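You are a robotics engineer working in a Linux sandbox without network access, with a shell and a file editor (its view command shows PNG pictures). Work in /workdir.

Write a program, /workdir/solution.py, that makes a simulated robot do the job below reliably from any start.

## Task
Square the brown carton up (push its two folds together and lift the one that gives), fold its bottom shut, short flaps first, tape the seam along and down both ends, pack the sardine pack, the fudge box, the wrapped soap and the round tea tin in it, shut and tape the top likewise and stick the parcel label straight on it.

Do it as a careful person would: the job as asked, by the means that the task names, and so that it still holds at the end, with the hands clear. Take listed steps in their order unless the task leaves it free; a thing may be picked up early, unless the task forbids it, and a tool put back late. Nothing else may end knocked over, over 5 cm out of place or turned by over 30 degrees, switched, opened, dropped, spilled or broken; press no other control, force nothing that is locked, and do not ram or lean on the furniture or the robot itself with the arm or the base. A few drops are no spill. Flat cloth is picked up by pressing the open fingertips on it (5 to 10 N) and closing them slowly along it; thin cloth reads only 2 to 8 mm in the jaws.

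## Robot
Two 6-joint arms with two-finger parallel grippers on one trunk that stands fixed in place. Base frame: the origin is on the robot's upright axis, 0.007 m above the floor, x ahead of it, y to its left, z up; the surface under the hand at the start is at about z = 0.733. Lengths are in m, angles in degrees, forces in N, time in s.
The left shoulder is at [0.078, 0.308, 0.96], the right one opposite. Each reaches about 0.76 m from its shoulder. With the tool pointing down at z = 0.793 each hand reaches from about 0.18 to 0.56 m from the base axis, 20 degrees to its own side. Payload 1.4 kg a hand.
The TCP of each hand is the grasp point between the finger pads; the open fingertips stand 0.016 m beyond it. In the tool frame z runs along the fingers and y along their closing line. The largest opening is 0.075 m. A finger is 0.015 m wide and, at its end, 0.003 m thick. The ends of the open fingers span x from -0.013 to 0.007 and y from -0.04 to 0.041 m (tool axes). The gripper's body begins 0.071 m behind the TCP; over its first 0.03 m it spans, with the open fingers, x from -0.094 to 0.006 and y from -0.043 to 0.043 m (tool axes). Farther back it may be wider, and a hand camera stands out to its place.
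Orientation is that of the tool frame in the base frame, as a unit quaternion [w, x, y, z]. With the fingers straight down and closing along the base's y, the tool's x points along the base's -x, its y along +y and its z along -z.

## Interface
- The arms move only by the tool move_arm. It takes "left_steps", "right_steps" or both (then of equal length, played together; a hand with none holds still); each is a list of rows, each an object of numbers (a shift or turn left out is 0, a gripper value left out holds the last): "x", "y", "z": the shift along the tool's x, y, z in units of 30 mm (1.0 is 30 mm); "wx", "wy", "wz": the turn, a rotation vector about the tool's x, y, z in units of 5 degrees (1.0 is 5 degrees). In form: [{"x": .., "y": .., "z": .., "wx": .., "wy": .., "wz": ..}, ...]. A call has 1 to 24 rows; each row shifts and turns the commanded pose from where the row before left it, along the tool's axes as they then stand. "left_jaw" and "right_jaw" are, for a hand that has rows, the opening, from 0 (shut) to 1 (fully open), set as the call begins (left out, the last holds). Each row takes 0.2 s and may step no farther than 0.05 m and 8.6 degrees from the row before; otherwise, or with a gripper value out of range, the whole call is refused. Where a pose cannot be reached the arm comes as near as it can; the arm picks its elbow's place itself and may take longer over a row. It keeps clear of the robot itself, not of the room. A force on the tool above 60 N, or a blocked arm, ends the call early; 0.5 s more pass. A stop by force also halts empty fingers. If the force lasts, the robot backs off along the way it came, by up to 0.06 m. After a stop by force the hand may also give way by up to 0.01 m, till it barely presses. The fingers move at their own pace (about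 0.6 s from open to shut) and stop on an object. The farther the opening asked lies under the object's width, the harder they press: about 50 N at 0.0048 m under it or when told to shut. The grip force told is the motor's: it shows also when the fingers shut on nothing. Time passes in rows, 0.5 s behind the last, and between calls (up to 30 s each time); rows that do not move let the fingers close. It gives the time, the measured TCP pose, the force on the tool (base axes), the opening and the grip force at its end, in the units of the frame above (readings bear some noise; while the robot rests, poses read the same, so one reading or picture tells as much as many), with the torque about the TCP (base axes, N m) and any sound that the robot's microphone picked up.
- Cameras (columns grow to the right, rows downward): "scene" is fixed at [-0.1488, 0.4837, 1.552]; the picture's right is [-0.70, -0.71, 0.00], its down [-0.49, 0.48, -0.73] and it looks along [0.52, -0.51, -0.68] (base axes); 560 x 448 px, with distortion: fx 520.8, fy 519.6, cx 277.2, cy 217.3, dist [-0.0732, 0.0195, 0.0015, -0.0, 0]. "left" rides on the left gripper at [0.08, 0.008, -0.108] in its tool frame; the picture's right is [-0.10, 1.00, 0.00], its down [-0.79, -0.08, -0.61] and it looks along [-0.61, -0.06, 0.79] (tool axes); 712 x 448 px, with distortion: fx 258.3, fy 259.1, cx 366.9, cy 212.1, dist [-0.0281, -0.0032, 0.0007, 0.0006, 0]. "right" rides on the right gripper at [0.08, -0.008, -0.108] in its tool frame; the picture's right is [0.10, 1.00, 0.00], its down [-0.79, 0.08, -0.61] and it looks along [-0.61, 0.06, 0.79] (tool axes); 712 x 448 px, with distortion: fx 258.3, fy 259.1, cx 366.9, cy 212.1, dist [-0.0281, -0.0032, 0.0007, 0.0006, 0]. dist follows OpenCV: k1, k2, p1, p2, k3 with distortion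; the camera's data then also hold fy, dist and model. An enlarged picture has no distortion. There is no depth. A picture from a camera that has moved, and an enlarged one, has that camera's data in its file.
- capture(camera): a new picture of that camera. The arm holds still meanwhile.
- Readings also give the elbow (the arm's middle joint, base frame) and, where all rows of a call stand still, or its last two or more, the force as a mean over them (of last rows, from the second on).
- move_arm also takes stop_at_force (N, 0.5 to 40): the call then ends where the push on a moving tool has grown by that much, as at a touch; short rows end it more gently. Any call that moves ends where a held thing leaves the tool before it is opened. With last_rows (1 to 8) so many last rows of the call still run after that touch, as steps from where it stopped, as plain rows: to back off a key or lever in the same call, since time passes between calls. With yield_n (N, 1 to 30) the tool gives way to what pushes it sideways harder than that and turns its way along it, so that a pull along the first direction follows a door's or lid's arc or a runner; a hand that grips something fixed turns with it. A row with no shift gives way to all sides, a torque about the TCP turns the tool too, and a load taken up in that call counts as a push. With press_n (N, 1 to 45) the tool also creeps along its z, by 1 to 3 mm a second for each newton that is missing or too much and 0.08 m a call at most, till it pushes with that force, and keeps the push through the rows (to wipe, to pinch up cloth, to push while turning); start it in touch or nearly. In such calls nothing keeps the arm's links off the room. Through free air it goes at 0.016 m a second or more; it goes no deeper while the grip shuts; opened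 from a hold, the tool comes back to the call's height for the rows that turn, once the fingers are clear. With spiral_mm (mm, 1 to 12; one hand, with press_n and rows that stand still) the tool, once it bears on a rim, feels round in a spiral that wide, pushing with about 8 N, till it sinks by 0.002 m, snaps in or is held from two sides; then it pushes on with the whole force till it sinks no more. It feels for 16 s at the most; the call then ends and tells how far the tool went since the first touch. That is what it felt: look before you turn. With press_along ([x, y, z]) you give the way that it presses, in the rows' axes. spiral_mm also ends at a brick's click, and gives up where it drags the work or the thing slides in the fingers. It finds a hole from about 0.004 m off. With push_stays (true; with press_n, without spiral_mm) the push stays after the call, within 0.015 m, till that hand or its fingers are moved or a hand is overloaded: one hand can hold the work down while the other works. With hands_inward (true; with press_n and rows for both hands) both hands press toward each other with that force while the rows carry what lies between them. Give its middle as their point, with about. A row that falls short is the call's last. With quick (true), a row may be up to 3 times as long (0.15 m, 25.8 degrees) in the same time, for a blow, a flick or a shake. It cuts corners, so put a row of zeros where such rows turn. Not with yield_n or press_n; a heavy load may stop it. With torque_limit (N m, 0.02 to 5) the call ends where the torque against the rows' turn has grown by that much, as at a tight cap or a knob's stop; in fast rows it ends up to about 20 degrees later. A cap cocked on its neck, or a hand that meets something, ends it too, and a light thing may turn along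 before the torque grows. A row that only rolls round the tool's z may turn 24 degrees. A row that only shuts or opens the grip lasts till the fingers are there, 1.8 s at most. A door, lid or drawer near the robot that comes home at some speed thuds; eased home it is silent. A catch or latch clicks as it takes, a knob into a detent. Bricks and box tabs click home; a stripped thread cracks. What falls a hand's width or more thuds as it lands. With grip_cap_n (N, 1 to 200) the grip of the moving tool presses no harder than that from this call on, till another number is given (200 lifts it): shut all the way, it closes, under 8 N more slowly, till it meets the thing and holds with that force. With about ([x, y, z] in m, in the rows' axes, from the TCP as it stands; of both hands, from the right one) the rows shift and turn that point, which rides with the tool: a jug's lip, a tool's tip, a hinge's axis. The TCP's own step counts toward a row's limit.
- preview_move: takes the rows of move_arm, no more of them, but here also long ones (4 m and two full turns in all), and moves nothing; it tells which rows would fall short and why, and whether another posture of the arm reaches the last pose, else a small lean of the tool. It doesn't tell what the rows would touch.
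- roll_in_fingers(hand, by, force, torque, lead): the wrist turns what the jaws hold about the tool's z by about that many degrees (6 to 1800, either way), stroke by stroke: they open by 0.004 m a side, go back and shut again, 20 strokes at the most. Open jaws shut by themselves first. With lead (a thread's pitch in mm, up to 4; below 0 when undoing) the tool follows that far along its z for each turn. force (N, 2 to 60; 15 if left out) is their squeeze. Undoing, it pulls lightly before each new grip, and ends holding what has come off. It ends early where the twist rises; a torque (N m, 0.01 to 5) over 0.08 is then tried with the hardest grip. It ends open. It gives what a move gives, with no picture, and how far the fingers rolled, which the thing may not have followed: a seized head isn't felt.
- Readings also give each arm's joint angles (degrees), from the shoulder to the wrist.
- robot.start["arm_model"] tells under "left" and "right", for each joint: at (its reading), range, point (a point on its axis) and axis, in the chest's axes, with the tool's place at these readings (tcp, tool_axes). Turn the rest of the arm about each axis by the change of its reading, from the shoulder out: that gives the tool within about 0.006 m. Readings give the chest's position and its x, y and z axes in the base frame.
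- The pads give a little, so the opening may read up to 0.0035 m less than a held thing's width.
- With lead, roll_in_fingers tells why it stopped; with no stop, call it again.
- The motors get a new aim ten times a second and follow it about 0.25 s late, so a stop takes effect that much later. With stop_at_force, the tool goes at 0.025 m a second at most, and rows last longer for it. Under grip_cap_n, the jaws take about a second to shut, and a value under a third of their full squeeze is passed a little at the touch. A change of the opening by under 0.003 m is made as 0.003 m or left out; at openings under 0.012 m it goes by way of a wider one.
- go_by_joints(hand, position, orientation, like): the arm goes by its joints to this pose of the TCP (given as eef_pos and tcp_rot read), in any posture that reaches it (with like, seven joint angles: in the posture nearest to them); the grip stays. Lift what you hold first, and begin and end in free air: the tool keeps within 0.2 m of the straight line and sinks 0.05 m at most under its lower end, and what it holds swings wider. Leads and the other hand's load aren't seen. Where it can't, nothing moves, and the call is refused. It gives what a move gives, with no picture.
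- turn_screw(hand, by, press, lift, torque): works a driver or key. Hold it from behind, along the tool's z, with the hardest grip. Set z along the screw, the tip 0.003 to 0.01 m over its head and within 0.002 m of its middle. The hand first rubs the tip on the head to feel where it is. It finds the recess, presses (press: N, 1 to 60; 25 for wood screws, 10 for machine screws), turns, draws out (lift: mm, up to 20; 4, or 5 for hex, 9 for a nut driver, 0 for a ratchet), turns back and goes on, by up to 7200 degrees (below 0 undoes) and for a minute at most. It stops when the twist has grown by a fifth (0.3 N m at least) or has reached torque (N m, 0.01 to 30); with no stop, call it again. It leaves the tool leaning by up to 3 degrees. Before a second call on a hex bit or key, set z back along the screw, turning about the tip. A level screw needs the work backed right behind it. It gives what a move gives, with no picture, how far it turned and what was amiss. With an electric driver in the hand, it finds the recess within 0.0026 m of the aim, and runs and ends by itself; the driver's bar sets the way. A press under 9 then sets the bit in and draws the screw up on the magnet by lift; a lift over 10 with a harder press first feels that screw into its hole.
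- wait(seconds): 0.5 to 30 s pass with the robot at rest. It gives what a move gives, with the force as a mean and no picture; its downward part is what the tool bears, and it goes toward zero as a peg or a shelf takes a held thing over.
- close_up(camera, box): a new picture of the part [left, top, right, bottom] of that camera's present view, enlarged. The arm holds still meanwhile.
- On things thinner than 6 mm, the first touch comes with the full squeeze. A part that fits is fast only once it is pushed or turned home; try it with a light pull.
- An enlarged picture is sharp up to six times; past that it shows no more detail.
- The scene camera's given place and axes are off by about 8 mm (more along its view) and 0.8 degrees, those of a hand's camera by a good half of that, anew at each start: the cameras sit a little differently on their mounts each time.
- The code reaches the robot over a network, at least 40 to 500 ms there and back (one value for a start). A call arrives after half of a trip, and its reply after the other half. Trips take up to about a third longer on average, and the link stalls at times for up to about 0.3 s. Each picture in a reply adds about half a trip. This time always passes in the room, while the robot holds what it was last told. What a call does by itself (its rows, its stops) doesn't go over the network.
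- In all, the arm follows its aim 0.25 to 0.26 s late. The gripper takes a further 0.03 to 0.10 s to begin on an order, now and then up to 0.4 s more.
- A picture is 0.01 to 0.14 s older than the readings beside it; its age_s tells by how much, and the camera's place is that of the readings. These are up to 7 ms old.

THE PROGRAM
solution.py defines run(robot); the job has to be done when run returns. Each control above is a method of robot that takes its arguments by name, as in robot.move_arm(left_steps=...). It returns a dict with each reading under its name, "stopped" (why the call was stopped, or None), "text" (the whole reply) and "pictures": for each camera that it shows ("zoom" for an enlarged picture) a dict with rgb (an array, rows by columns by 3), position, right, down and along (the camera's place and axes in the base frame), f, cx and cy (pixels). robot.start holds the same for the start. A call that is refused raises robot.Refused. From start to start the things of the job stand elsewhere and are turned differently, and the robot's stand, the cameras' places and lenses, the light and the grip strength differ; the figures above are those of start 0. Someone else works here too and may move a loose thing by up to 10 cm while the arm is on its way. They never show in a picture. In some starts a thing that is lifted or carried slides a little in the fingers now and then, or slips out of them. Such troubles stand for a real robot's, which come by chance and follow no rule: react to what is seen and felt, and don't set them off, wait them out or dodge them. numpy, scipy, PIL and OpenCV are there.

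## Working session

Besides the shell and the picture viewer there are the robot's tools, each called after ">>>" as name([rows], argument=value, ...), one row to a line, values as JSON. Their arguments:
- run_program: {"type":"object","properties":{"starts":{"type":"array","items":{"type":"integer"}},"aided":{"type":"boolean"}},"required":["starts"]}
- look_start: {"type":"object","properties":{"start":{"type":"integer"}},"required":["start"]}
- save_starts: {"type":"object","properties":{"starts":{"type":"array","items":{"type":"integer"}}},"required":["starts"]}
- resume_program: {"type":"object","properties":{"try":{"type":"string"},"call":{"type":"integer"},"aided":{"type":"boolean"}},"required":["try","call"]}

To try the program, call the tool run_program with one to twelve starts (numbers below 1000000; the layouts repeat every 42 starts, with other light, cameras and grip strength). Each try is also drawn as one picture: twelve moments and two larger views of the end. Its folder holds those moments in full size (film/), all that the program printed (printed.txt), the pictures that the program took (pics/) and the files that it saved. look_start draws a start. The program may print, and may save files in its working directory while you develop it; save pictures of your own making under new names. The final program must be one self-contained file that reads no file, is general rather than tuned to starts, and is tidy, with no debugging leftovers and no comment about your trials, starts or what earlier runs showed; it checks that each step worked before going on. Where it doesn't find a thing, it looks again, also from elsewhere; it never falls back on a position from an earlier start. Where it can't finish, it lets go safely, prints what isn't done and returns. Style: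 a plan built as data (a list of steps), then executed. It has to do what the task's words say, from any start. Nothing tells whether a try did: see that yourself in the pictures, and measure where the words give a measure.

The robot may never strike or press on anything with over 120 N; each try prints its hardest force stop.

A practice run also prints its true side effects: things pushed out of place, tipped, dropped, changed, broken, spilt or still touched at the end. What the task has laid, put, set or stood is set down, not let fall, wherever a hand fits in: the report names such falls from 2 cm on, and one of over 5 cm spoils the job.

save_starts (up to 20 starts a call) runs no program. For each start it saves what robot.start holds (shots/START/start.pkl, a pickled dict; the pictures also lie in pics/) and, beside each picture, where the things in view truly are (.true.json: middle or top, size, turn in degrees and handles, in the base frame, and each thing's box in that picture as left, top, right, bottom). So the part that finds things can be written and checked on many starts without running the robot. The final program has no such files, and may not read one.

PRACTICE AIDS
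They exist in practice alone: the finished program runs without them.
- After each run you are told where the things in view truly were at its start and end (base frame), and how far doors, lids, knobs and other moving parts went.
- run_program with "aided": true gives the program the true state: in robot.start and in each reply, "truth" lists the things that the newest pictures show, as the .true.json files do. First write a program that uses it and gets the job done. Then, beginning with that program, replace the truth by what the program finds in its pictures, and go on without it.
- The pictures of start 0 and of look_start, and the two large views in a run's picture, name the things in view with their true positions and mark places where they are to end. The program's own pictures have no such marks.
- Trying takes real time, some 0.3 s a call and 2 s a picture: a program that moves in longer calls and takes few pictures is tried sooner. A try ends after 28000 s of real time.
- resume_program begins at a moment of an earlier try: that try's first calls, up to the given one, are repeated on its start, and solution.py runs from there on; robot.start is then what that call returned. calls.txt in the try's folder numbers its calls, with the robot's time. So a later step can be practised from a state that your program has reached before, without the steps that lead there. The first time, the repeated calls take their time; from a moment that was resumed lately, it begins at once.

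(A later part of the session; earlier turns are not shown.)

```bash
cd /workdir && cat p/handler.py p/mover.py
```

```text
from survey import *

# ---------------------------------------------------------------- keeping track of the things, picking and placing

FAIR, DOABLE = 3.0, 9.0
GUN_WEIGHT = 5.0


def ground(T, table):
    """The level frame on the table under a pose, with x along its heading."""
    return pose([*T[:2, 3], table], rot(Z, heading(T[:3, 0])))


def resting(carton, table):
    """The carton, let down or raised till it touches the table."""
    return carton._replace(pose=pose((table - corners(shape("carton", carton))[:, 2].min()) * Z) @ carton.pose)


def astray(name, one, other):
    """How far a thing in one state sticks out of where it is in the other."""
    first, second = (shape(name, thing) for thing in (one, other))
    points = np.concatenate([corners([s]) if s.sides == 4 else apply(s.pose, np.r_[np.eye(3), -np.eye(3)] * s.half) for s in first])
    return np.min([distance(points, solid) for solid in second], 0).max()


def cheapest_of(first_costs, plan, most=120):
    """Make plans in the order of their first costs for as long as that may pay. Gives the least sum of costs and its plan."""
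    best = np.inf, None
    for n in np.argsort(first_costs)[:most]:
        if first_costs[n] + 0.5 < best[0]:
            cost, made = plan(n)
            best = cheapest([best, (first_costs[n] + cost, made)])
    return best


class Handler(Surveyor):
    """Keeps track of the things, which may be moved meanwhile, and of what the hands hold."""

    def __init__(self, robot):
        super().__init__(robot)
        self.shut, self.packed = set(), {}

    @property
    def carton(self):
        return self.things["carton"]

    def find_near(self, name, views):
        """The best sighting of a loose thing where it was, or else round about."""
        thing, blockers = self.things[name], self.blockers(name)
        seen = refit(name, views, thing, blockers, form=np.full(len(thing.form), 0.02))
        if seen.score < 0.45:
            area = np.repeat(thing.pose[:2, 3], 2) + [-0.16, 0.16, -0.16, 0.16]
            ways = [way._replace(form=thing.form) for way in stances(name, self.table)]
            seen = max(seen, search(name, views, ways, area, blockers, lift=0.003, form=np.full(len(thing.form), 0.02)), key=lambda s: s.score + 0.08 * (s is seen))
        return seen

    def review(self):
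        """Look over the bench, and note which of the loose things have been moved."""
        names = (self.things.keys() & self.home.keys()) - {"carton", "leaflet", *self.packed}
        views = self.look() if names else []
        for name in names:
            seen = self.find_near(name, views)
            if seen.score > 0.45 and astray(name, seen.thing, self.things[name]) > 0.012:
                peek("seen", self, name, views, seen)  #D
                self.things[name] = seen.thing

    def hold(self, side, name, thing, grip):
        """From now on the thing, given in the tool's frame, rides with the hand."""
        self.things.pop(name, None)
        weight, middle = (GUN_WEIGHT, apply(thing.pose, GUN_MIDDLE)) if name == "tape gun" else (0.8 * (name in GOODS), TIP)
        self.load[side] = Load(balls_round(shape(name, thing), pose()), weight, middle, TIP, name, thing, grip)

    def check_held(self, side):
        """See that the hand still has its thing, and how that sits in the jaws by now."""
        load, hand = self.load[side], self.hand(side)
        if self.opening(side) < 0.012:
            raise Failed(f"the {load.name} slipped out of the jaws")

        def slid(v, frame=hand):
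            return load.thing._replace(pose=frame @ nudge(v) @ load.thing.pose)

        views = self.look(around=corners(shape(load.name, slid(np.zeros(6)))))
        result = fit(views, lambda v: shape(load.name, slid(v)), np.zeros(6), [0.006, 0.002, 0.006, 0.02, 0.15, 0.02], self.blockers(), 0.006)
        peek("fit", load.name, views, result.eyes, shape(load.name, slid(result.values)), result.match)  #D
        log("   held", load.name, result.match, result.count, mm(result.values[:3]), np.degrees(result.values[3:]).round(), peek("held", load.name, slid(result.values)))  #D
        if result.match > 0.4:
            self.hold(side, load.name, slid(result.values, pose()), load.grip @ inv(nudge(result.values)))

    def unload(self, side):
        load = self.load[side]
        if load.name:
            self.things[load.name] = load.thing._replace(pose=self.hand(side) @ load.thing.pose)
        self.load[side] = Load()

    def release(self, side, opening):
        self.unload(side)
        self.ease(side)
        self.grip(side, opening)

    def make_way(self, choice):
        """Take the other hand away if it is near where this one is to go."""
        other, Q = OTHER[choice.side], self.arms[choice.side].inverse(choice.poses)[0]
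        mine, theirs = (self.arms[side].balls(q, hand_parts(0)[2])[0].reshape(-1, 3) for side, q in ((choice.side, Q), (other, self.joints(other))))
        if np.linalg.norm(mine[:, None] - theirs, axis=2).min() < 0.22:
            self.lookout(other, choice.poses[-1][:3, 3], 0.5, 0.42)

    def fit_carton(self, views, guess, play):
        """Fit the carton, and try other angles for each flap that doesn't show where it should."""
        options = dict(blockers=self.blockers("carton"), lift=0.002, tilt=1.0)
        seen = refit("carton", views, guess, form=play, **options)
        for n, hinge in enumerate(HINGES[1:], 1):
            if play[n] > 5 and seen.fit.proof[3 + n] < 8 * (hinge[0] in LONG) and seen.score > SEEN:
                others = [refit("carton", views, bent(seen.thing, {hinge: a}), shift=0.003, twist=1, form=np.where(np.arange(9) == n, 15, 2),
                                spans=(20, 8, 4), **options) for a in range(0, 121, 24)]
                seen = max([seen] + others, key=lambda s: s.fit.proof.sum() + 3 * (s is seen))
        return seen

    def watch(self, *guesses, free=SIDES):
        """Look at the carton, and take the best fit from these guesses of its state. The free hands may move to see more."""
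        guesses = guesses or [self.carton]
        middle = guesses[0].pose[:3, 3]
        plays = [0.2 if end in self.shut else 8 if up * guesses[0].pose[2, 2] > -0.5 else 2 for end, up in ENDS.items()]
        play = np.r_[1 if self.shut else 8, np.repeat(plays, 4)]
        for attempt in range(3):
            for side in free if attempt else ():
                self.lookout(side, middle, 0.3 + 0.12 * attempt, 0.3 - 0.1 * attempt)
            views = self.look(around=None if attempt else middle + 1.2 * (corners(shape("carton", guesses[0])) - middle))
            found = [self.fit_carton(views, guess, play) for guess in guesses]
            for guess in guesses if max(seen.score for seen in found) < 0.55 else ():
                way = guess._replace(pose=inv(ground(guess.pose, 0)) @ guess.pose)
                yaws = heading(guess.pose[:3, 0]) + np.arange(-80, 81, 10)
                for place in likely_places(views, shape("carton", way), np.repeat(middle[:2], 2) + [-0.2, 0.2, -0.2, 0.2], yaws, 3):
                    found.append(self.fit_carton(views, way._replace(pose=place @ way.pose), play))
            seen = max(found, key=lambda s: s.score)
            peek("seen", self, "carton", views, seen)  #D
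            if seen.score > 0.5 - 0.05 * attempt:
                self.things["carton"] = seen.thing
                return seen.thing
        raise Failed("the carton is not as it should be")

    def find_carton(self):
        """Find the carton, on whichever face it has come to rest and however far it is open."""
        stiff = flap_angles(self.carton, SHORT, "bottom").min() > 60
        ways = grid([90], (0, 90, 180, 270)) if stiff else grid((2, 25, 50, 75, 100), (90, 180))
        guesses = [bent(self.carton, {"corner": corner})._replace(pose=ground(self.carton.pose, 0) @ turn(X, roll)) for corner, roll in ways]
        return self.watch(*[resting(guess, self.table) for guess in [self.carton] + guesses])

    def check_still(self, carton, within=0.012):
        """With the hands about to touch it: see that the carton is where it was."""
        far, turned = gap(self.watch(carton, free=()).pose, carton.pose)
        if far > within or turned > 5:
            raise Failed("the carton was moved")

    def step_back(self, *sides):
        for side in sides or SIDES:
            self.lookout(side, self.carton.pose[:3, 3])

    def crowding(self, places, solids, others, room, overhang):
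        """What it costs to move solids by each of these poses: for nearness to the others and to the rim of the free table."""
        balls = balls_round(solids, pose())
        centres = carry(places, balls)
        near = np.min([(distance(centres, solid) - balls[:, 3]).min(-1) for solid in others], 0)
        outward = unit(np.roll(self.free, -1, 0) - self.free)[:, ::-1] * [1, -1]
        beyond = (centres[..., :2] @ outward.T - (outward * self.free).sum(1)).max((-1, -2))
        return 6 * np.maximum(0, 1 - near / room) ** 2 + 20 * (near < 0) + 5 * (near < room / 4) + (np.maximum(0, beyond) / overhang) ** 2

    def come_to(self, choices, openings=(0.0, 0.0)):
        """Take each hand through free air to the first pose of its choice, and settle it there."""
        for choice in choices:
            if choice.cost > DOABLE:
                raise Failed(f"the {choice.side} hand lacks reach or room")
        for choice, opening in zip(choices, openings):
            self.go(choice.side, choice.poses[0], opening)
        self.creep({choice.side: choice.poses[0] for choice in choices}, tries=2)
from handler import *

# ---------------------------------------------------------------- picking and placing the goods

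SQUEEZE = {"sardine pack": 16, "fudge box": 8, "wrapped soap": 12, "tea tin": 14, "tape gun": 200}

# Where the jaws take the gun's handle, in the gun's frame.
GUN_HOLD = pose([-0.186, 0.031, 0])

# A thing to be moved: the grips that will do and the level frames where it may end, each with their costs;
# the height to come down from; and the solids that hem the hand in there, which has to be put up with.
Errand = namedtuple("Errand", "name grips prefer goals costs rise fence", defaults=(None, None, 0.06, []))


def level_frames(name, thing):
    """Frames where a thing is held, with z up and y along a way in which the jaws may close on it; and its half sizes in them."""
    if name == "tape gun":
        return (thing.pose @ GUN_HOLD)[None], np.array([0.06, 0.011, 0.029])
    solid = shape(name, thing)[0]
    up = int(np.abs(solid.pose[2, :3]).argmax())
    across, along = sorted(set(range(3)) - {up}, key=lambda k: solid.half[k])
    yaws = np.arange(0, 360, 20) if solid.sides > 4 and up == 2 else heading(solid.pose[:3, along]) + np.array([0, 180])
    return pose(solid.pose[:3, 3], rot(Z, yaws)), solid.half[[along, across, up]]


def grips_on(half):
    """Tool poses in the level frame of a thing with these half sizes, and what each costs."""
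    tilt, off = grid(range(-48, 49, 6), (0, -0.25, 0.25) if half[0] > 0.03 else [0]).T
    turns = rot(Y, 180 + tilt)
    height = np.maximum(half[2] - 0.022, 0.005 - half[2] + 0.008 * np.abs(turns[:, 2]).sum(1))
    return tip_at(np.outer(off * half[0], X) + np.outer(height, Z) + 0.008 * turns[:, :, 2], turns), (tilt / 45) ** 2 + np.abs(off)


class Mover(Handler):
    """Moves the goods from place to place."""

    def close_look(self, side, name):
        """Find a thing afresh in a hand's camera and the scene's. Gives whether it lies about where it was."""
        thing = self.things[name]
        views = self.look((side, "scene"), corners(shape(name, thing)).mean(0) + 0.15 * grid((-1, 1), (-1, 1), [0]))
        seen = self.find_near(name, views)
        peek("seen", self, name, views, seen)  #D
        if seen.score < SEEN:
            self.things[name] = self.hunt(name)
            return False
        slip = offset(views[0].eye, seen.fit.eyes[0])
        near = apply(views[0].eye @ inv(nudge(0.6 * slip)) @ inv(views[0].eye), seen.thing.pose[:3, 3])
        self.things[name] = seen.thing._replace(pose=pose(np.r_[near[:2], seen.thing.pose[2, 3]], seen.thing.pose[:3, :3]))
        return astray(name, thing, seen.thing) < 0.012

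    def pick_plan(self, side, errand):
        """The best way for a hand to take a thing so that it can also put it at one of the goals, if there are any."""
        name, grips, prefer = errand[:3]
        frames, half = level_frames(name, self.things[name])
        if errand.goals is not None:
            pairs = (errand.goals @ grips[:, None]).reshape(-1, 4, 4)
            placing = self.rate(side, self.put_stages(errand, pairs, 2 * half[1]), np.add.outer(prefer, errand.costs).ravel(), 0, 3)
            prefer = np.minimum(placing.reshape(len(grips), -1).min(1), 99) - bool(errand.fence) * min(placing.min(), DOABLE)
        lean, twist = grid((0, -9, 9), (0, -8, 8) if name == "tape gun" else [0]).T
        leans = pose(np.outer(0.0006 * np.abs(lean), Z), rot(Z, twist) @ rot(X, lean))
        poses = ((frames @ leans[:, None]).reshape(-1, 4, 4) @ grips[:, None]).reshape(-1, 4, 4)
        prefer = np.add.outer(prefer, np.repeat(np.abs(lean) / 6 + np.abs(twist) / 10, len(frames))).ravel()
        opening = min(OPEN, 2 * half[1] + 0.024)
        choice = self.choose(side, [Stage(pose(0.045 * Z) @ poses @ pose(-0.025 * Z), opening, self.solids()), Stage(poses, opening, self.solids(name))], prefer)
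        return choice.cost, choice, grips[choice.index // (len(leans) * len(frames))], frames[choice.index % len(frames)], opening

    def put_stages(self, errand, poses, width):
        return [Stage(pose(up * Z) @ poses, width + 0.008, errand.fence or self.solids(errand.name)) for up in (errand.rise, errand.rise / 2, 0)]

    def push_free(self, name):
        """Push a good that the jaws cannot get round to where there is more room."""
        solids, ways = shape(name, self.things[name]), rot(Z, np.arange(0, 360, 20)) @ X

        def plan(n):
            line = [*solids[0].pose[:2, 3], self.table + 0.013] - np.outer(np.arange(0, 0.09, 0.002), ways[n])
            behind = tip_at(line[(distance(line, solids[0]) > 0.014).argmax()], ANY_TURN)
            stages = [Stage(pose(0.02 * Z) @ behind @ pose(-0.03 * Z), 0, self.solids()), Stage(behind, 0, self.solids()),
                      Stage(pose(0.064 * ways[n]) @ behind, 0, self.solids(name))]
            choice = cheapest(self.choose(side, stages, 1 + ANY_TURN[:, 2, 2]) for side in SIDES)
            return choice.cost, choice

        choice = cheapest_of(self.crowding(pose(0.05 * ways), solids, self.solids(name), 0.055, 0.03), plan, 8)[1]
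        log("   push", name, why(choice), mm(choice.poses[2][:3, 3] - choice.poses[1][:3, 3]))  #D
        self.make_way(choice)
        self.come_to([choice])
        self.creep({choice.side: choice.poses[1]}, 0.004, 2, 4, speed=0.04)
        self.move({choice.side: choice.poses[2]}, GENTLY)
        self.move({choice.side: self.drawn_back(choice.side, choice.poses[2], 0.07)}, 0.06)
        self.close_look(choice.side, name)

    def take(self, errand, sides=SIDES):
        """Pick a thing up with the hand that is best for the errand. Gives that hand."""
        name = errand.name
        for left in range(5)[::-1]:
            cost, choice, grip, frame, opening = cheapest(self.pick_plan(side, errand) for side in sides)
            log("   pick", name, why(choice))  #D
            if cost > 1.5 * FAIR and sides == SIDES and left > 2:
                self.push_free(name)
                continue
            side = choice.side
            self.make_way(choice)
            self.come_to([choice], [opening])
            if self.close_look(side, name):
                break
        else:
            raise Failed(f"the {name} does not stay where it was seen")
        frames, half = level_frames(name, self.things[name])
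        found = frames[gap(frames, frame)[1].argmin()]
        goal = found @ inv(frame) @ choice.poses[1]
        self.creep({side: pose(0.034 * Z) @ goal}, 0.002, 2, speed=0.08)
        self.creep({side: goal}, 0.003, 3, 4, speed=0.035)
        if np.linalg.norm(self.lag(side) / [0.016, 0.016, 0.008]) > 1:
            log("   lag", mm(self.lag(side)), self.effort(side).round(), mm(self.point(side) - self.table * Z))  #D
            raise Failed(f"the fingers met something on their way to the {name}")
        if abs(self.grip(side, 0, SQUEEZE[name]) - 2 * half[1]) > 0.011:
            raise Failed(f"the jaws missed the {name}")
        log("   gripped", name, mm(self.opening(side)), mm(2 * half[1]), self.reply[side + "_gripper_force"])  #D
        self.hold(side, name, self.things[name]._replace(pose=inv(found @ grip) @ self.things[name].pose), grip)
        self.move({side: self.drawn_back(side, goal, 0.07)}, 0.06)
        log("   lifted", mm(self.opening(side)), self.reply[side + "_gripper_force"])  #D
        self.check_held(side)
        return side

    def put_plan(self, side, errand):
        return self.choose(side, self.put_stages(errand, errand.goals @ self.load[side].grip, self.opening(side)), errand.costs)

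    def put(self, side, errand):
        """Set what the hand holds down at the best of the errand's goals."""
        choice, width = self.put_plan(side, errand), self.opening(side)
        log("   put", errand.name, why(choice), mm(errand.goals[choice.index][:3, 3]))  #D
        self.make_way(choice)
        self.come_to([choice], [None])
        for up in (*np.linspace(errand.rise, 0.016, int(errand.rise / 0.035) + 1)[1:], 0):
            if up:
                self.creep({side: pose(up * Z) @ choice.poses[2]}, 0.003, 2, 4, {side: Z}, speed=0.06)
            else:
                self.move({side: choice.poses[2]}, GENTLY, push={side: -2.5 * Z})
            log("     down", mm(up), mm(self.lag(side)), self.effort(side).round())  #D
            if self.lag(side)[2] < (-0.009 if up else -0.016) or self.opening(side) < 0.012:
                self.move({side: choice.poses[0]}, 0.08)
                raise Failed(f"the {errand.name} did not get down to its place")
        self.release(side, width + 0.009)
        self.move({side: choice.poses[1::-1]}, 0.08, grip_cap_n=200)

    def free_spots(self, name, thing, keep_off=(), handy=1.0):
        """Level frames for a thing on the table, and what each costs for lack of room and for being unhandy for the right arm."""
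        half = level_frames(name, thing)[1]
        x, y, yaw = grid(np.arange(0.2, 0.6, 0.025), np.arange(-0.6, 0.45, 0.025), range(0, 180, 45)).T
        spots = pose(np.c_[x, y, np.full(len(x), self.table + half[2])], rot(Z, yaw))
        left, right = (np.hypot(x - SHOULDER[side][0], y - SHOULDER[side][1]) for side in SIDES)
        own = left if thing.pose[1, 3] > -0.1 else right
        cost = self.crowding(spots, [Solid(pose(), half)], self.solids(name) + list(keep_off), 0.055, 0.01) + 2 * np.hypot(x - thing.pose[0, 3], y - thing.pose[1, 3])
        cost += handy * np.clip((right - 0.42) / 0.04, 0, 1.5) ** 2 + (np.maximum(0, np.abs(own - 0.34) - 0.1) / 0.03) ** 2 + (np.maximum(0, 0.28 - x) / 0.03) ** 2
        best = np.argsort(cost)[:200]
        spots = np.array([spots[best], spots[best] @ turn(Z, 180)])
        taking = self.rate("right", [Stage(spots @ pose((0.025 - half[2]) * Z, rot(Y, 162)), OPEN, self.solids(name, *["carton"] * bool(keep_off)))], stay=0)
        cost = cost[best] + handy * np.minimum(taking.reshape(2, -1).min(0) / FAIR, 1)
        best = np.argsort(cost)[:30]
        return np.concatenate(spots[:, best]), np.tile(cost[best] - cost.min(), 2)

    def shift_aside(self, name, keep_off=(), handy=1.0):
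        thing = self.things[name]
        errand = Errand(name, *grips_on(level_frames(name, thing)[1]), *self.free_spots(name, thing, keep_off, handy))
        side = self.take(errand)
        self.put(side, errand)
        self.close_look(side, name)

    def make_room(self, zone, *keep_off):
        """Move the goods that reach into a solid out of it."""
        for name in GOODS:
            balls = balls_round(shape(name, self.things[name]), pose())
            if (distance(balls[:, :3], zone) < balls[:, 3]).any():
                self.shift_aside(name, [solid._replace(half=np.subtract(solid.half, 0.02)) for solid in (zone, *keep_off)])
                self.step_back()
```

```bash
cd /workdir && cat p/former.py p/job.py
```

```text
from mover import *

# ---------------------------------------------------------------- forming the carton

# The ways in which the four edges of the shut fingers run from their tip.
FINGER_EDGES = grid((0, -1), (-0.29, 0.29), [-1])
PINCH, LOOSE, CARTON_WEIGHT = 0.05, 0.018, 1.4

# The corner's angle when the newly opened carton is let go, and that to which it is bent to stay square.
SPRUNG, OVERSQUARE = 62, 131

# Where both arms reach all round the flat carton: x, y and the heading of its length.
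OPENING_SPOT = np.array([0.43, -0.24, 80])

# The same for the standing carton, whose best heading depends on the work.
WORK_SPOT, FOLDING, TAPING = np.array([0.41, -0.2]), 116, 123


def sheared(carton, corner, share=0.5):
    """The carton with another corner angle; it stays in place this share of the way from its front wall to its back wall."""
    other = bent(carton, {"corner": corner})
    shift = carton_plates(carton)["back"].pose[:3, 3] - carton_plates(other)["back"].pose[:3, 3]
    return other._replace(pose=pose(share * shift) @ other.pose)


def tipped(carton):
    """The lying carton, with its bottom end raised."""
    edge = apply(carton.pose, [0, -(WIDTH + CARD) / 2, HEIGHT / 2 + FLAP])
    return carton._replace(pose=pose(edge, rot(carton.pose[:3, 0], 25)) @ pose(-edge) @ carton.pose)


def slant(turns, outward):
    """By how many degrees the shut fingers' foremost edge leans outward from upright."""
    edges = turns @ FINGER_EDGES.T
    return np.degrees(np.arctan2(outward @ edges, Z @ edges)).min(-1)


def tip_on(point, turns, *normals):
    """Tool poses whose shut fingertips touch, at the point, the faces with these normals."""
    return tip_at(point + sum((np.abs(n @ turns) @ [0.008, 0.003, 0])[..., None] * n for n in normals), turns)


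class Former(Mover):
    """Squares the carton, turns it over and folds its flaps."""

    def fold_pushes(self, carton, angles, but=()):
        """For both hands: the ways of their tips at the two folds, from above the table through these corner angles.

        The tips' edge lies level and bears on the crease itself, where a push opens the carton most easily."""
        G, choices, others = ground(carton.pose, self.table), [], [None] * (len(angles) + 2)
        skew, tilt, roll, along = grid(range(-75, 76, 10), range(15, 56, 5), (90, -90), (0, -0.018, 0.018, -0.033, 0.033)).T
        for side in SIDES:
            out = SIGN[side] * G[:3, 0]
            turns = rot(Z, heading(-out) + skew) @ rot(Y, 180 - tilt) @ rot(Z, roll)
            creases = [[-0.12, 0, 0.004] - rot(Y, a) @ X * (0.17 if a < 80 else 0.145) if side == "right" else [0.12, 0, 0.0035] for a in angles]
            poses = [tip_on(apply(G, crease + along[:, None] * Y - 0.0015 * Z), turns, out) for crease in creases]
            poses = [pose(0.02 * out + 0.04 * Z) @ poses[0], pose(0.009 * out) @ poses[0]] + poses
            stages = [Stage(P, 0, self.solids("carton", *but), moved(pose(-0.012 * out), shape("carton", bent(carton, {"corner": a}))), other=q)
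                      for P, a, q in zip(poses, [2, 2, *angles], others)]
            Q = self.arms[side].inverse(poses[2])[0]
            stages.append(Stage(pose(0.02 * Z) @ self.arms[side].forward(Q + self.give(side, Q, -30 * out)), 0, ()))
            prefer = (along / 0.04) ** 2 + (skew / 60) ** 2 + ((tilt - 38) / (22 if side == "right" else 14)) ** 2 + np.maximum(0, 1 - slant(turns, out) / 8) ** 2
            choices.append(self.choose(side, stages, prefer))
            others = self.arms[side].inverse(choices[-1].poses)[0]
        return choices

    def feel_table(self, choices):
        """Ease the tips onto the table under their second poses. Gives their poses, corrected by the heights felt."""
        goals = {c.side: tip_on(np.r_[apply(c.poses[1], TIP)[:2], self.table], c.poses[1][:3, :3], Z) for c in choices}
        self.creep({side: pose(0.012 * Z) @ goal for side, goal in goals.items()}, tries=1, speed=0.07)
        self.move(goals, GENTLY, push={side: -4 * Z for side in goals})
        log("   table felt", [(mm(self.lag(side)), self.effort(side).round()) for side in goals])  #D
        return {c.side: pose(-np.clip(self.lag(c.side)[2] - 0.001, -0.008, 0.008) * Z) @ c.poses for c in choices}

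    def opening_cost(self, carton):
        """How hard the flat carton is to open and take where it lies, were the goods out of the way."""
        left, right = self.fold_pushes(carton, (2, 25, 60, 88), GOODS)
        tube, others = bent(carton, {"corner": 90}), [self.arms["right"].inverse(right.poses[-2])[0]] * 2
        return max(left.cost, right.cost, self.pinch_for("left", ("back", "bottom"), [tube, tipped(tube)], others, (0, -12, -24)).cost)

    def nudge_plan(self, carton, trouble):
        """The push on an edge that brings the flat carton nearest to where it is easily opened, if any does."""
        G, slab = ground(carton.pose, self.table) @ pose(-0.085 * X), np.array([0.206, 0.1355, 0.004])
        edge, along, aside, length = grid((0, 90, 180, 270), np.linspace(-0.88, 0.88, 7), (-11, 0, 11), (0.03, 0.06, 0.095)).T
        normals = rot(Z, edge) @ X
        points, ways = (normals + along[:, None] * np.cross(Z, normals)) * slab * [1, 1, 0], -rot(Z, edge + aside) @ X
        lever = np.cross(points, ways)[:, 2]
        twist = np.c_[ways, np.outer(lever / 0.12 ** 2, Z)] * (length / (1 + (lever / 0.12) ** 2))[:, None]
        places = [G @ nudge(share * twist) for share in (0, 0.25, 0.5, 0.75, 1)]
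        fixed, hands = self.solids("carton", *GOODS), [Solid(pose([0.245 * s, 0, 0.045]), (0.03, 0.02, 0.02)) for s in (1, -1)]

        def badness(P):
            yaw = np.degrees(np.arctan2(P[:, 1, 0], P[:, 0, 0]))
            return (((np.c_[P[:, :2, 3], yaw] - OPENING_SPOT) / [0.07, 0.12, 16]) ** 2).sum(1) + self.crowding(P, hands, fixed, 0.03, 9) / 5

        def squeeze(P):
            return self.crowding(P, [Solid(pose(0.01 * Z), slab)], self.solids("carton"), 0.015, 0.06)

        loss = badness(places[-1]) - badness(G[None]) + np.maximum(0, np.max([squeeze(P) for P in places[2::2]], 0) - squeeze(G[None])) + 3 * length

        def plan(n):
            out, choices = G[:3, :3] @ normals[n], []
            poses = [tip_on(apply(P[n], points[n] + 0.002 * Z), ANY_TURN, out, Z) for P in places]
            poses = [pose(0.014 * out + 0.045 * Z) @ poses[0], pose(0.012 * out) @ poses[0]] + poses
            for side in SIDES:
                J = self.arms[side].jacobian(self.arms[side].inverse(poses[4])[0], TIP)
                sinking = (J[:, 2] * (-out @ J) / STIFFNESS).sum(1) / (J[:, 2] ** 2 / STIFFNESS).sum(1)
                prefer = np.maximum(0, sinking) ** 2 + np.minimum(0, slant(ANY_TURN, out) / 25) ** 2 + 2 + 2 * ANY_TURN[:, 2, 2]
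                choices.append(self.choose(side, [Stage(P, 0, self.solids("carton")) for P in poses], prefer))
            choice = cheapest(choices)
            after = carton._replace(pose=places[-1][n] @ inv(G) @ carton.pose)
            return (choice.cost + min(self.opening_cost(after), 6)) / 3 if choice.cost < FAIR else 99, (choice, out, after)

        cost, made = cheapest_of(loss, plan, 60)
        log("   nudge", badness(G[None]), cost, made[0].side, made[0].cost, mm(made[2].pose[:2, 3]), heading(made[2].pose[:3, 0]))  #D
        return made if cost < min(trouble, 6) / 3 + 0.5 * (trouble > FAIR) else None

    def lay_handy(self, attempt):
        """Push the flat carton by its edges to where both hands can get at it, and move the goods that are in the way."""
        if angle(self.carton, "corner") > 12:
            return
        standing = resting(bent(self.carton, {"corner": 90})._replace(pose=self.carton.pose @ turn(X, 90)), self.table)
        places, cost = self.work_spots([standing], but=GOODS)
        work = Solid(places[cost.argmin()] @ standing.pose, (LENGTH / 2 + 0.065, WIDTH / 2 + 0.04, 0.3))
        self.make_room(work, Solid(ground(self.carton.pose, self.table) @ pose(-0.085 * X), (0.3, 0.1, 0.3)))
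        for pushes in range(9):
            trouble = self.opening_cost(self.watch())
            log("   opening cost", trouble)  #D
            plan = pushes < 8 and trouble > (1.8 if pushes else 2.5) and self.nudge_plan(self.carton, trouble)
            if not plan:
                break
            choice, out, after = plan
            self.make_way(choice)
            self.come_to([choice])
            way = self.feel_table([choice])[choice.side]
            for goal in way[1:]:
                self.creep({choice.side: goal}, 0.002, 2, 5, {choice.side: [out, np.cross(Z, out)]}, speed=0.05)
                log("     push", mm(self.point(choice.side)[2] - self.table), mm(self.lag(choice.side)), self.effort(choice.side).round())  #D
                if np.linalg.norm(self.effort(choice.side)) > 9:
                    break
            self.move({choice.side: pose(0.01 * out + 0.05 * Z) @ self.hand(choice.side)})
            self.things["carton"] = after
            self.step_back(choice.side)
        G, hand = ground(self.carton.pose, self.table), np.vstack(hand_parts(0))
        low = carry(inv(G) @ self.fold_pushes(self.carton, (2, 88), GOODS)[0].poses[1], hand)
        low = low[low[:, 2] - hand[:, 3] < 0.06]
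        if self.fold_pushes(self.carton, (2, 88))[0].cost > 2:
            self.make_room(Solid(G @ pose((low.min(0) + low.max(0)) / 2), np.ptp(low, axis=0) / 2 + [0.04, 0.04, 0.3]), work)

    def raise_walls(self, carton, attempt):
        """Push the carton's folds together, and lift the right one till the walls stand upright. The right hand stays on it."""
        corner = angle(carton, "corner") if angle(carton, "corner") > 6 else 2
        angles = [corner] + [a for a in (12, 25, 40, 60, 75, 88, 100, 88) if a > corner + 5 or a > 80]
        choices = self.fold_pushes(carton, angles)
        log("   folds", why(*choices))  #D
        self.come_to(choices)
        self.check_still(carton, 0.006)
        left_up, right_up, most = ((0.001, 0.001, 23), (0.001, -0.001, 25), (0.001, 0.003, 25), (0.002, -0.003, 28))[attempt % 4]
        ways = {side: pose(up * Z) @ way for (side, way), up in zip(self.feel_table(choices).items(), (left_up, right_up))}
        span = unit((apply(ways["left"][2], TIP) - apply(ways["right"][2], TIP)) * [1, 1, 0])
        self.creep({side: way[1] for side, way in ways.items()}, 0.0015, speed=0.06)
        self.creep({side: pose(-0.002 * SIGN[side] * span) @ way[2] for side, way in ways.items()}, 0.002, 2, 4, dict.fromkeys(SIDES, [X, Y]), speed=GENTLY)
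        forces = np.interp(angles, (12, 25, 40, 75, 90), (most if corner < 12 else 16, 15, 10, 5, 1.5))
        for n, force in [(2, 3), (2, 0.4 * forces[0]), *enumerate(forces, 2)]:
            a = math.radians(angles[n - 2])
            push = {"left": -force * math.cos(a) * span - min(2, 0.4 * force) * Z, "right": force * (math.cos(a) * span - math.sin(a) * Z)}
            self.move({side: way[n] for side, way in ways.items()}, 0.07 if n > 2 else GENTLY, 3 * (n == 2), push=push)
            apart = np.linalg.norm(self.point("left") - self.point("right")) + 0.0007 * np.linalg.norm(self.effort("right")) - 0.008
            peek("truth", (n, force, mm(apart), [(mm(apply(inv(ground(carton.pose, self.table)), self.point(k))), self.effort(k).round()) for k in SIDES])) if force == 3 or n in (7, 9, 10) else None  #D
            self.things["carton"] = bent(carton, {"corner": angles[n - 2]})
            if apart > 0.406 if a > 0.6 else apart < abs(0.24 + 0.17 * np.exp(1j * a)) - 0.014:
                self.move({side: way[n:1:-1] for side, way in ways.items()}, 0.07, push={side: 0.2 * push[side] for side in SIDES})
                self.move({side: way[1::-1] for side, way in ways.items()}, 0.07)
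                raise Failed("the carton did not open")
            if angles[n - 2] > 95:
                self.wait(8)
        self.move({"left": pose([0.012 * span + 0.001 * Z, 0.028 * span + 0.006 * Z, 0.028 * span + 0.05 * Z]) @ ways["left"][2]}, 0.05)

    def pinch_for(self, side, hinge, cartons, others=(), skews=(0,), slip_out=False):
        """The best way for a hand to pinch a flap and take the carton through these states.

        It may come in askew to the flap, and it may leave by slipping out backwards, with the jaws just loose."""
        lean, flip, off, skew = grid(range(-70, 71, 10), (0, 180), np.linspace(-1, 1, 7), skews).T
        plates = [carton_plates(carton) for carton in cartons]
        flaps = [P.pop(hinge) for P in plates]
        at, turns = np.outer(off * (flaps[0].half[0] - (0.02 if slip_out else 0.035)), X) + (FLAP / 2 - 0.018) * Z, rot(Y, 180 + lean) @ rot(Z, flip)
        entry, held, out = pose(at, rot(X, skew) @ turns), pose(at, turns), pose(0.055 * Z - 0.015 * turns[:, :, 2])
        solids, rests = self.solids("carton"), [list(P.values()) for P in plates]
        stages = [Stage(flaps[0].pose @ out @ entry, PINCH, solids + rests[0] + flaps[:1]), Stage(flaps[0].pose @ entry, PINCH, solids, rests[0])]
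        stages += [Stage(flap.pose @ held, CARD, solids, rest) for flap, rest in zip(flaps[1:], rests[1:])]
        leaving = (held @ pose(-0.075 * Z), LOOSE) if slip_out else (out @ held, PINCH)
        stages.append(Stage(flaps[-1].pose @ leaving[0], leaving[1], solids + rests[-1] + flaps[-1:] * slip_out))
        stages[:len(others)] = [stage._replace(other=q) for stage, q in zip(stages, others)]
        return self.choose(side, stages, 0.5 * off ** 2 + (lean / 80) ** 2 + (skew / 30) ** 2)

    def work_spots(self, cartons, yaw=FOLDING, step=0.02, yaws=None, but=()):
        """Moves for the standing carton in these states, and what each costs for lack of room and of reach. The first leaves it in place."""
        B = sheared(cartons[0], 90).pose
        steps = np.r_[[[*(B[:2, 3] - WORK_SPOT), heading(B[:3, 0])]], grid(*[np.arange(-4, 5) * step] * 2, yaws or yaw + np.arange(-3, 4) * 200 * step)]
        places = pose(np.c_[WORK_SPOT + steps[:, :2], np.zeros(len(steps))], rot(Z, wrap(steps[:, 2] - steps[0, 2], 180))) @ pose(-B[:3, 3] * [1, 1, 0])
        unhandy = ((steps[:, :2] / 0.045) ** 2).sum(1) + np.minimum((wrap(steps[:, 2] - yaw, 180) / 6) ** 2, 4)
        return places, np.max([self.crowding(places, shape("carton", c), self.solids("carton", *but), 0.045, 0.03) for c in cartons], 0) + unhandy * min(1, 0.02 / step) ** 2

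    def pinch(self, carton, choices):
        self.come_to(choices, (PINCH, PINCH))
        self.check_still(carton)
        self.creep({c.side: c.poses[1] for c in choices}, 0.004, 2, 5)
        for c in choices:
            if not 0.0012 < self.grip(c.side, 0) < 0.0065:
                raise Failed("the jaws missed the flap")

    def take_through(self, cartons, choices, numbers):
        """Take the pinched carton through those of its states."""
        for n in numbers:
            self.things["carton"], landing = cartons[n], n == len(cartons) - 1
            for c in choices:
                middle = apply(inv(c.poses[n + 1]), sheared(cartons[n], 90).pose[:3, 3]) if len(choices) == 1 else TIP
                self.load[c.side] = Load(weight=0 if landing else CARTON_WEIGHT / len(choices), middle=middle)
            self.move({c.side: c.poses[n + 1] for c in choices}, 0.035 if landing else 0.1)
            self.shoot("scene")  #D
            peek("truth", (mm(cartons[n].pose[:3, 3] - self.table * Z), cartons[n].form[0], [(mm(self.opening(c.side)), mm(self.lag(c.side))) for c in choices]))  #D
            if min(self.opening(c.side) for c in choices) < 0.001:
                raise Failed("the flap slipped out of the jaws")

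    def let_go(self, choices):
        for c in choices:
            self.grip(c.side, PINCH)
        self.move({c.side: c.poses[-1] for c in choices})
        self.step_back(*[c.side for c in choices])

    def open_up(self, attempt):
        """Open the flat carton. While the right hand holds it so, the left one takes a bottom flap and stands it on its top flaps."""
        if abs(self.watch().pose[2, 2]) > 0.7:
            return
        self.raise_walls(self.carton, attempt)
        self.step_back("left")
        carton = self.watch(*[bent(self.carton, {"corner": a}) for a in (90, 60, 30)], free=["left"])
        if angle(carton, "corner") < 70:
            raise Failed("the carton sank back")
        B = carton.pose
        standing = resting(carton._replace(pose=B @ turn(X, 90)), self.table)
        places, cost = self.work_spots([sheared(standing, SPRUNG, 1)], FOLDING, 0.04, range(58, 150, 15))

        def plan(n):
            way = [resting(carton._replace(pose=P), self.table + 0.05) for P in blend(tipped(carton).pose, places[n] @ standing.pose, np.array([0.3, 0.65, 1]))]
            way = [sheared(c, a, 1) for c, a in zip(way, (70, 65, SPRUNG))]
            cartons = [carton, sheared(tipped(carton), 76, 1), *way, resting(way[-1], self.table)]
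            choice = self.pinch_for("left", ("back", "bottom"), cartons, [self.joints("right")] * 2, (0, -12, -24))
            return choice.cost + sum(self.crowding(pose()[None], shape("carton", c), self.solids("carton"), 0.02, 1)[0] for c in way[:2]), (cartons, [choice])

        cost, (cartons, choices) = cheapest_of(cost + np.random.default_rng(attempt).uniform(0, 0.7, len(cost)), plan, 60)
        log("   stand", cost, why(*choices), mm(cartons[-1].pose[:2, 3]), heading(cartons[-1].pose[:3, 0]))  #D
        self.pinch(carton, choices)
        self.move({"right": pose(0.04 * Z - 0.02 * B[:3, 0]) @ self.hand("right")})
        self.lookout("right", cartons[-1].pose[:3, 3], 0.48, 0.34)
        self.take_through(cartons, choices, range(1, 6))
        self.let_go(choices)
        self.watch(*[sheared(self.carton, a, 1) for a in (SPRUNG, 50, 85)])

    def shift_by_flap(self, attempt):
        """Move the standing carton by a flap to where the hands can best work on it."""
        carton = self.watch()
        places, cost = self.work_spots([carton])
        if cost[0] > cost.min() + 0.8 + 0.5 * attempt:
            goal, end = places[cost.argmin()] @ carton.pose, "top" if carton.pose[2, 2] > 0 else "bottom"
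            cartons = [carton._replace(pose=P) for P in (carton.pose, *pose(0.015 * Z) @ blend(carton.pose, goal, np.array([0, 1])), goal)]
            choices = [cheapest(self.pinch_for(side, (wall, end), cartons) for wall in WALLS for side in SIDES)]
            self.pinch(carton, choices)
            self.take_through(cartons, choices, (1, 2, 3))
            self.let_go(choices)
            if gap(self.watch().pose, goal)[0] > 0.025:
                raise Failed("the carton is not where it was put")

    def square(self, attempt):
        """With a flap in each hand, lean the walls the other way till the creases yield, and set the carton down square."""
        carton = self.watch()
        states = [sheared(carton, a) for a in (90, OVERSQUARE, 90)]
        places, cost = self.work_spots(states[:2])

        def plan(n):
            cartons = [carton, carton] + [c._replace(pose=places[n] @ c.pose) for c in states + states[:1]]
            cartons[1:-1], found = [resting(c, self.table + 0.015) for c in cartons[1:-1]], []
            for first in LONG:
                left = self.pinch_for("left", (first, "bottom"), cartons)
                for second in set(WALLS) - {first} if left.cost < DOABLE else ["left"]:
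                    right = self.pinch_for("right", (second, "bottom"), cartons, self.arms["left"].inverse(left.poses)[0])
                    found.append((left.cost + right.cost + 1.5 * (second in SHORT), (cartons, (first, second), [left, right])))
            return cheapest(found)

        cost, (cartons, walls, choices) = cheapest_of(cost + np.random.default_rng(attempt).uniform(0, 0.5, len(cost)), plan, 4)
        log("   true", walls, why(*choices), mm(cartons[-1].pose[:2, 3]), heading(cartons[-1].pose[:3, 0]))  #D
        self.pinch(carton, choices)
        self.take_through(cartons, choices, (1, 2, 3))
        self.wait(15)
        self.take_through(cartons, choices, (4, 5))
        aim = 90
        for _ in range(4):
            skew = angle(self.watch(cartons[-1], free=()), "corner") - 90
            if abs(skew) < 1.2:
                break
            aim -= skew
            planned, wanted = carton_plates(cartons[-1]), carton_plates(sheared(cartons[-1], aim))
            self.move({c.side: wanted[wall].pose @ inv(planned[wall].pose) @ c.poses[-2] for c, wall in zip(choices, walls)}, GENTLY)
        self.let_go(choices)
        if abs(angle(self.watch(), "corner") - 90) > 2.5:
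            raise Failed("the carton did not stay square")
from labeller import *

# ---------------------------------------------------------------- the plan


class Job(Labeller):
    """Carries out the steps, and gets over mishaps."""

    def carefully(self, action, *arguments):
        """Do something that may fail without ending the job."""
        try:
            action(*arguments)
        except Failed as failure:
            print(f"  And {failure}.")
            log("  AND", failure)  #D

    def set_down(self):
        """If the hands carry the carton, lower it onto the table."""
        carriers = [side for side in SIDES if self.load[side].weight and not self.load[side].name]
        if carriers:
            landed = resting(self.carton, self.table)
            down, self.things["carton"] = landed.pose @ inv(self.carton.pose), landed
            self.load.update({side: Load() for side in carriers})
            self.move({side: down @ self.hand(side) for side in carriers}, 0.04, push=self.push)

    def draw_back(self, side):
        """Let go of all but what the hand is meant to carry, and raise it a little."""
        load = self.load[side] = self.load[side]._replace(point=TIP)
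        if load.name in SQUEEZE and self.opening(side) < 0.012:
            lying = stances(load.name, self.table)[0]._replace(form=load.thing.form)
            self.things[load.name] = lying._replace(pose=ground(self.hand(side) @ load.thing.pose, 0) @ lying.pose)
            self.load[side] = Load()
        self.ease(side)
        if not load.name and 0.001 < self.opening(side) < 0.07:
            self.grip(side, max(0.04, self.opening(side) + 0.015))
        self.move({side: self.drawn_back(side, self.hand(side), 0.05)}, 0.08)

    def recover(self):
        """After a mishap: free both hands, take them away, and see how the carton stands."""
        self.carefully(self.set_down)
        for side in sorted(SIDES, key=lambda side: not self.load[side].name):
            self.carefully(self.draw_back, side)
        if self.home:
            for side in SIDES + SIDES[:1]:
                self.carefully(self.step_back, side)
            self.carefully(self.find_carton)

    def put_away(self, side):
        """Set down what the hand still holds."""
        load = self.load[side]
        if load.name == "tape gun":
            self.return_gun(0)
        elif load.name == "label":
            self.lay_label(0)
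        elif load.name:
            good = load.thing._replace(pose=ground(self.hand(side), self.table) @ load.grip @ load.thing.pose)
            self.put(side, Errand(load.name, None, None, *self.free_spots(load.name, good)))
        self.step_back(side)

    def carry_out(self, plan):
        """Gives the steps that could not be done."""
        n, failures = 0, [0] * len(plan)
        n = peek("start") or 0  #D
        while n < len(plan) and max(failures) < TRIES:
            step = plan[n]
            try:
                self.review()
                step.action(self, failures[n], *step.arguments)
                n += 1
                if peek("checkpoint", self, n, step.action.__name__): return []  #D
            except Failed as failure:
                print(f"Could not {step.what}: {failure}.")
                if peek("failed", self, n, step.action.__name__, failure): return []  #D
                failures[n] += 1
                self.recover()
                n -= step.back * (failures[n] < TRIES)
        for side in SIDES if self.home else ():
            self.carefully(self.put_away, side)
        return plan[n:]


# A step is passed over if its result holds already. When it fails, the work goes on so many steps further back.
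Step = namedtuple("Step", "what action arguments back", defaults=((), 0))
TRIES = 4

PLAN = [
    Step("find the things", Job.calibrate),
    Step("lay the flat carton handy", Job.lay_handy),
    Step("open the carton and stand it up", Job.open_up, back=1),
    Step("square the carton", Job.square, back=1),
    Step("crease the short bottom flaps", Job.crease_short),
    Step("fold the short bottom flaps", Job.fold_short, ["bottom"], back=1),
    Step("fold the long bottom flaps", Job.fold_long, ["bottom"], back=1),
    Step("set the carton handy for taping", Job.set_handy, [TAPING]),
    Step("tape the bottom", Job.tape, ["bottom"]),
    Step("put the tape gun back", Job.return_gun),
    Step("turn the carton over", Job.turn_over),
    *[Step(f"pack the {name}", Job.pack, [name]) for name in GOODS],
    Step("set the carton handy for folding", Job.set_handy, [FOLDING]),
    Step("fold the short top flaps", Job.fold_short, ["top"], back=1),
    Step("fold the long top flaps", Job.fold_long, ["top"], back=2),
    Step("set the carton handy for taping", Job.set_handy, [TAPING]),
    Step("tape the top", Job.tape, ["top"]),
    Step("put the tape gun back", Job.return_gun),
    Step("take the label", Job.take_label),
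    Step("lay the label on the carton", Job.lay_label, back=1),
    Step("press the label down", Job.press_label),
]


def run(robot):
    left = Job(robot).carry_out(PLAN)
    print("Not done: " + "; ".join(step.what for step in left) + "." if left else "The parcel is packed, taped and labelled.")
```

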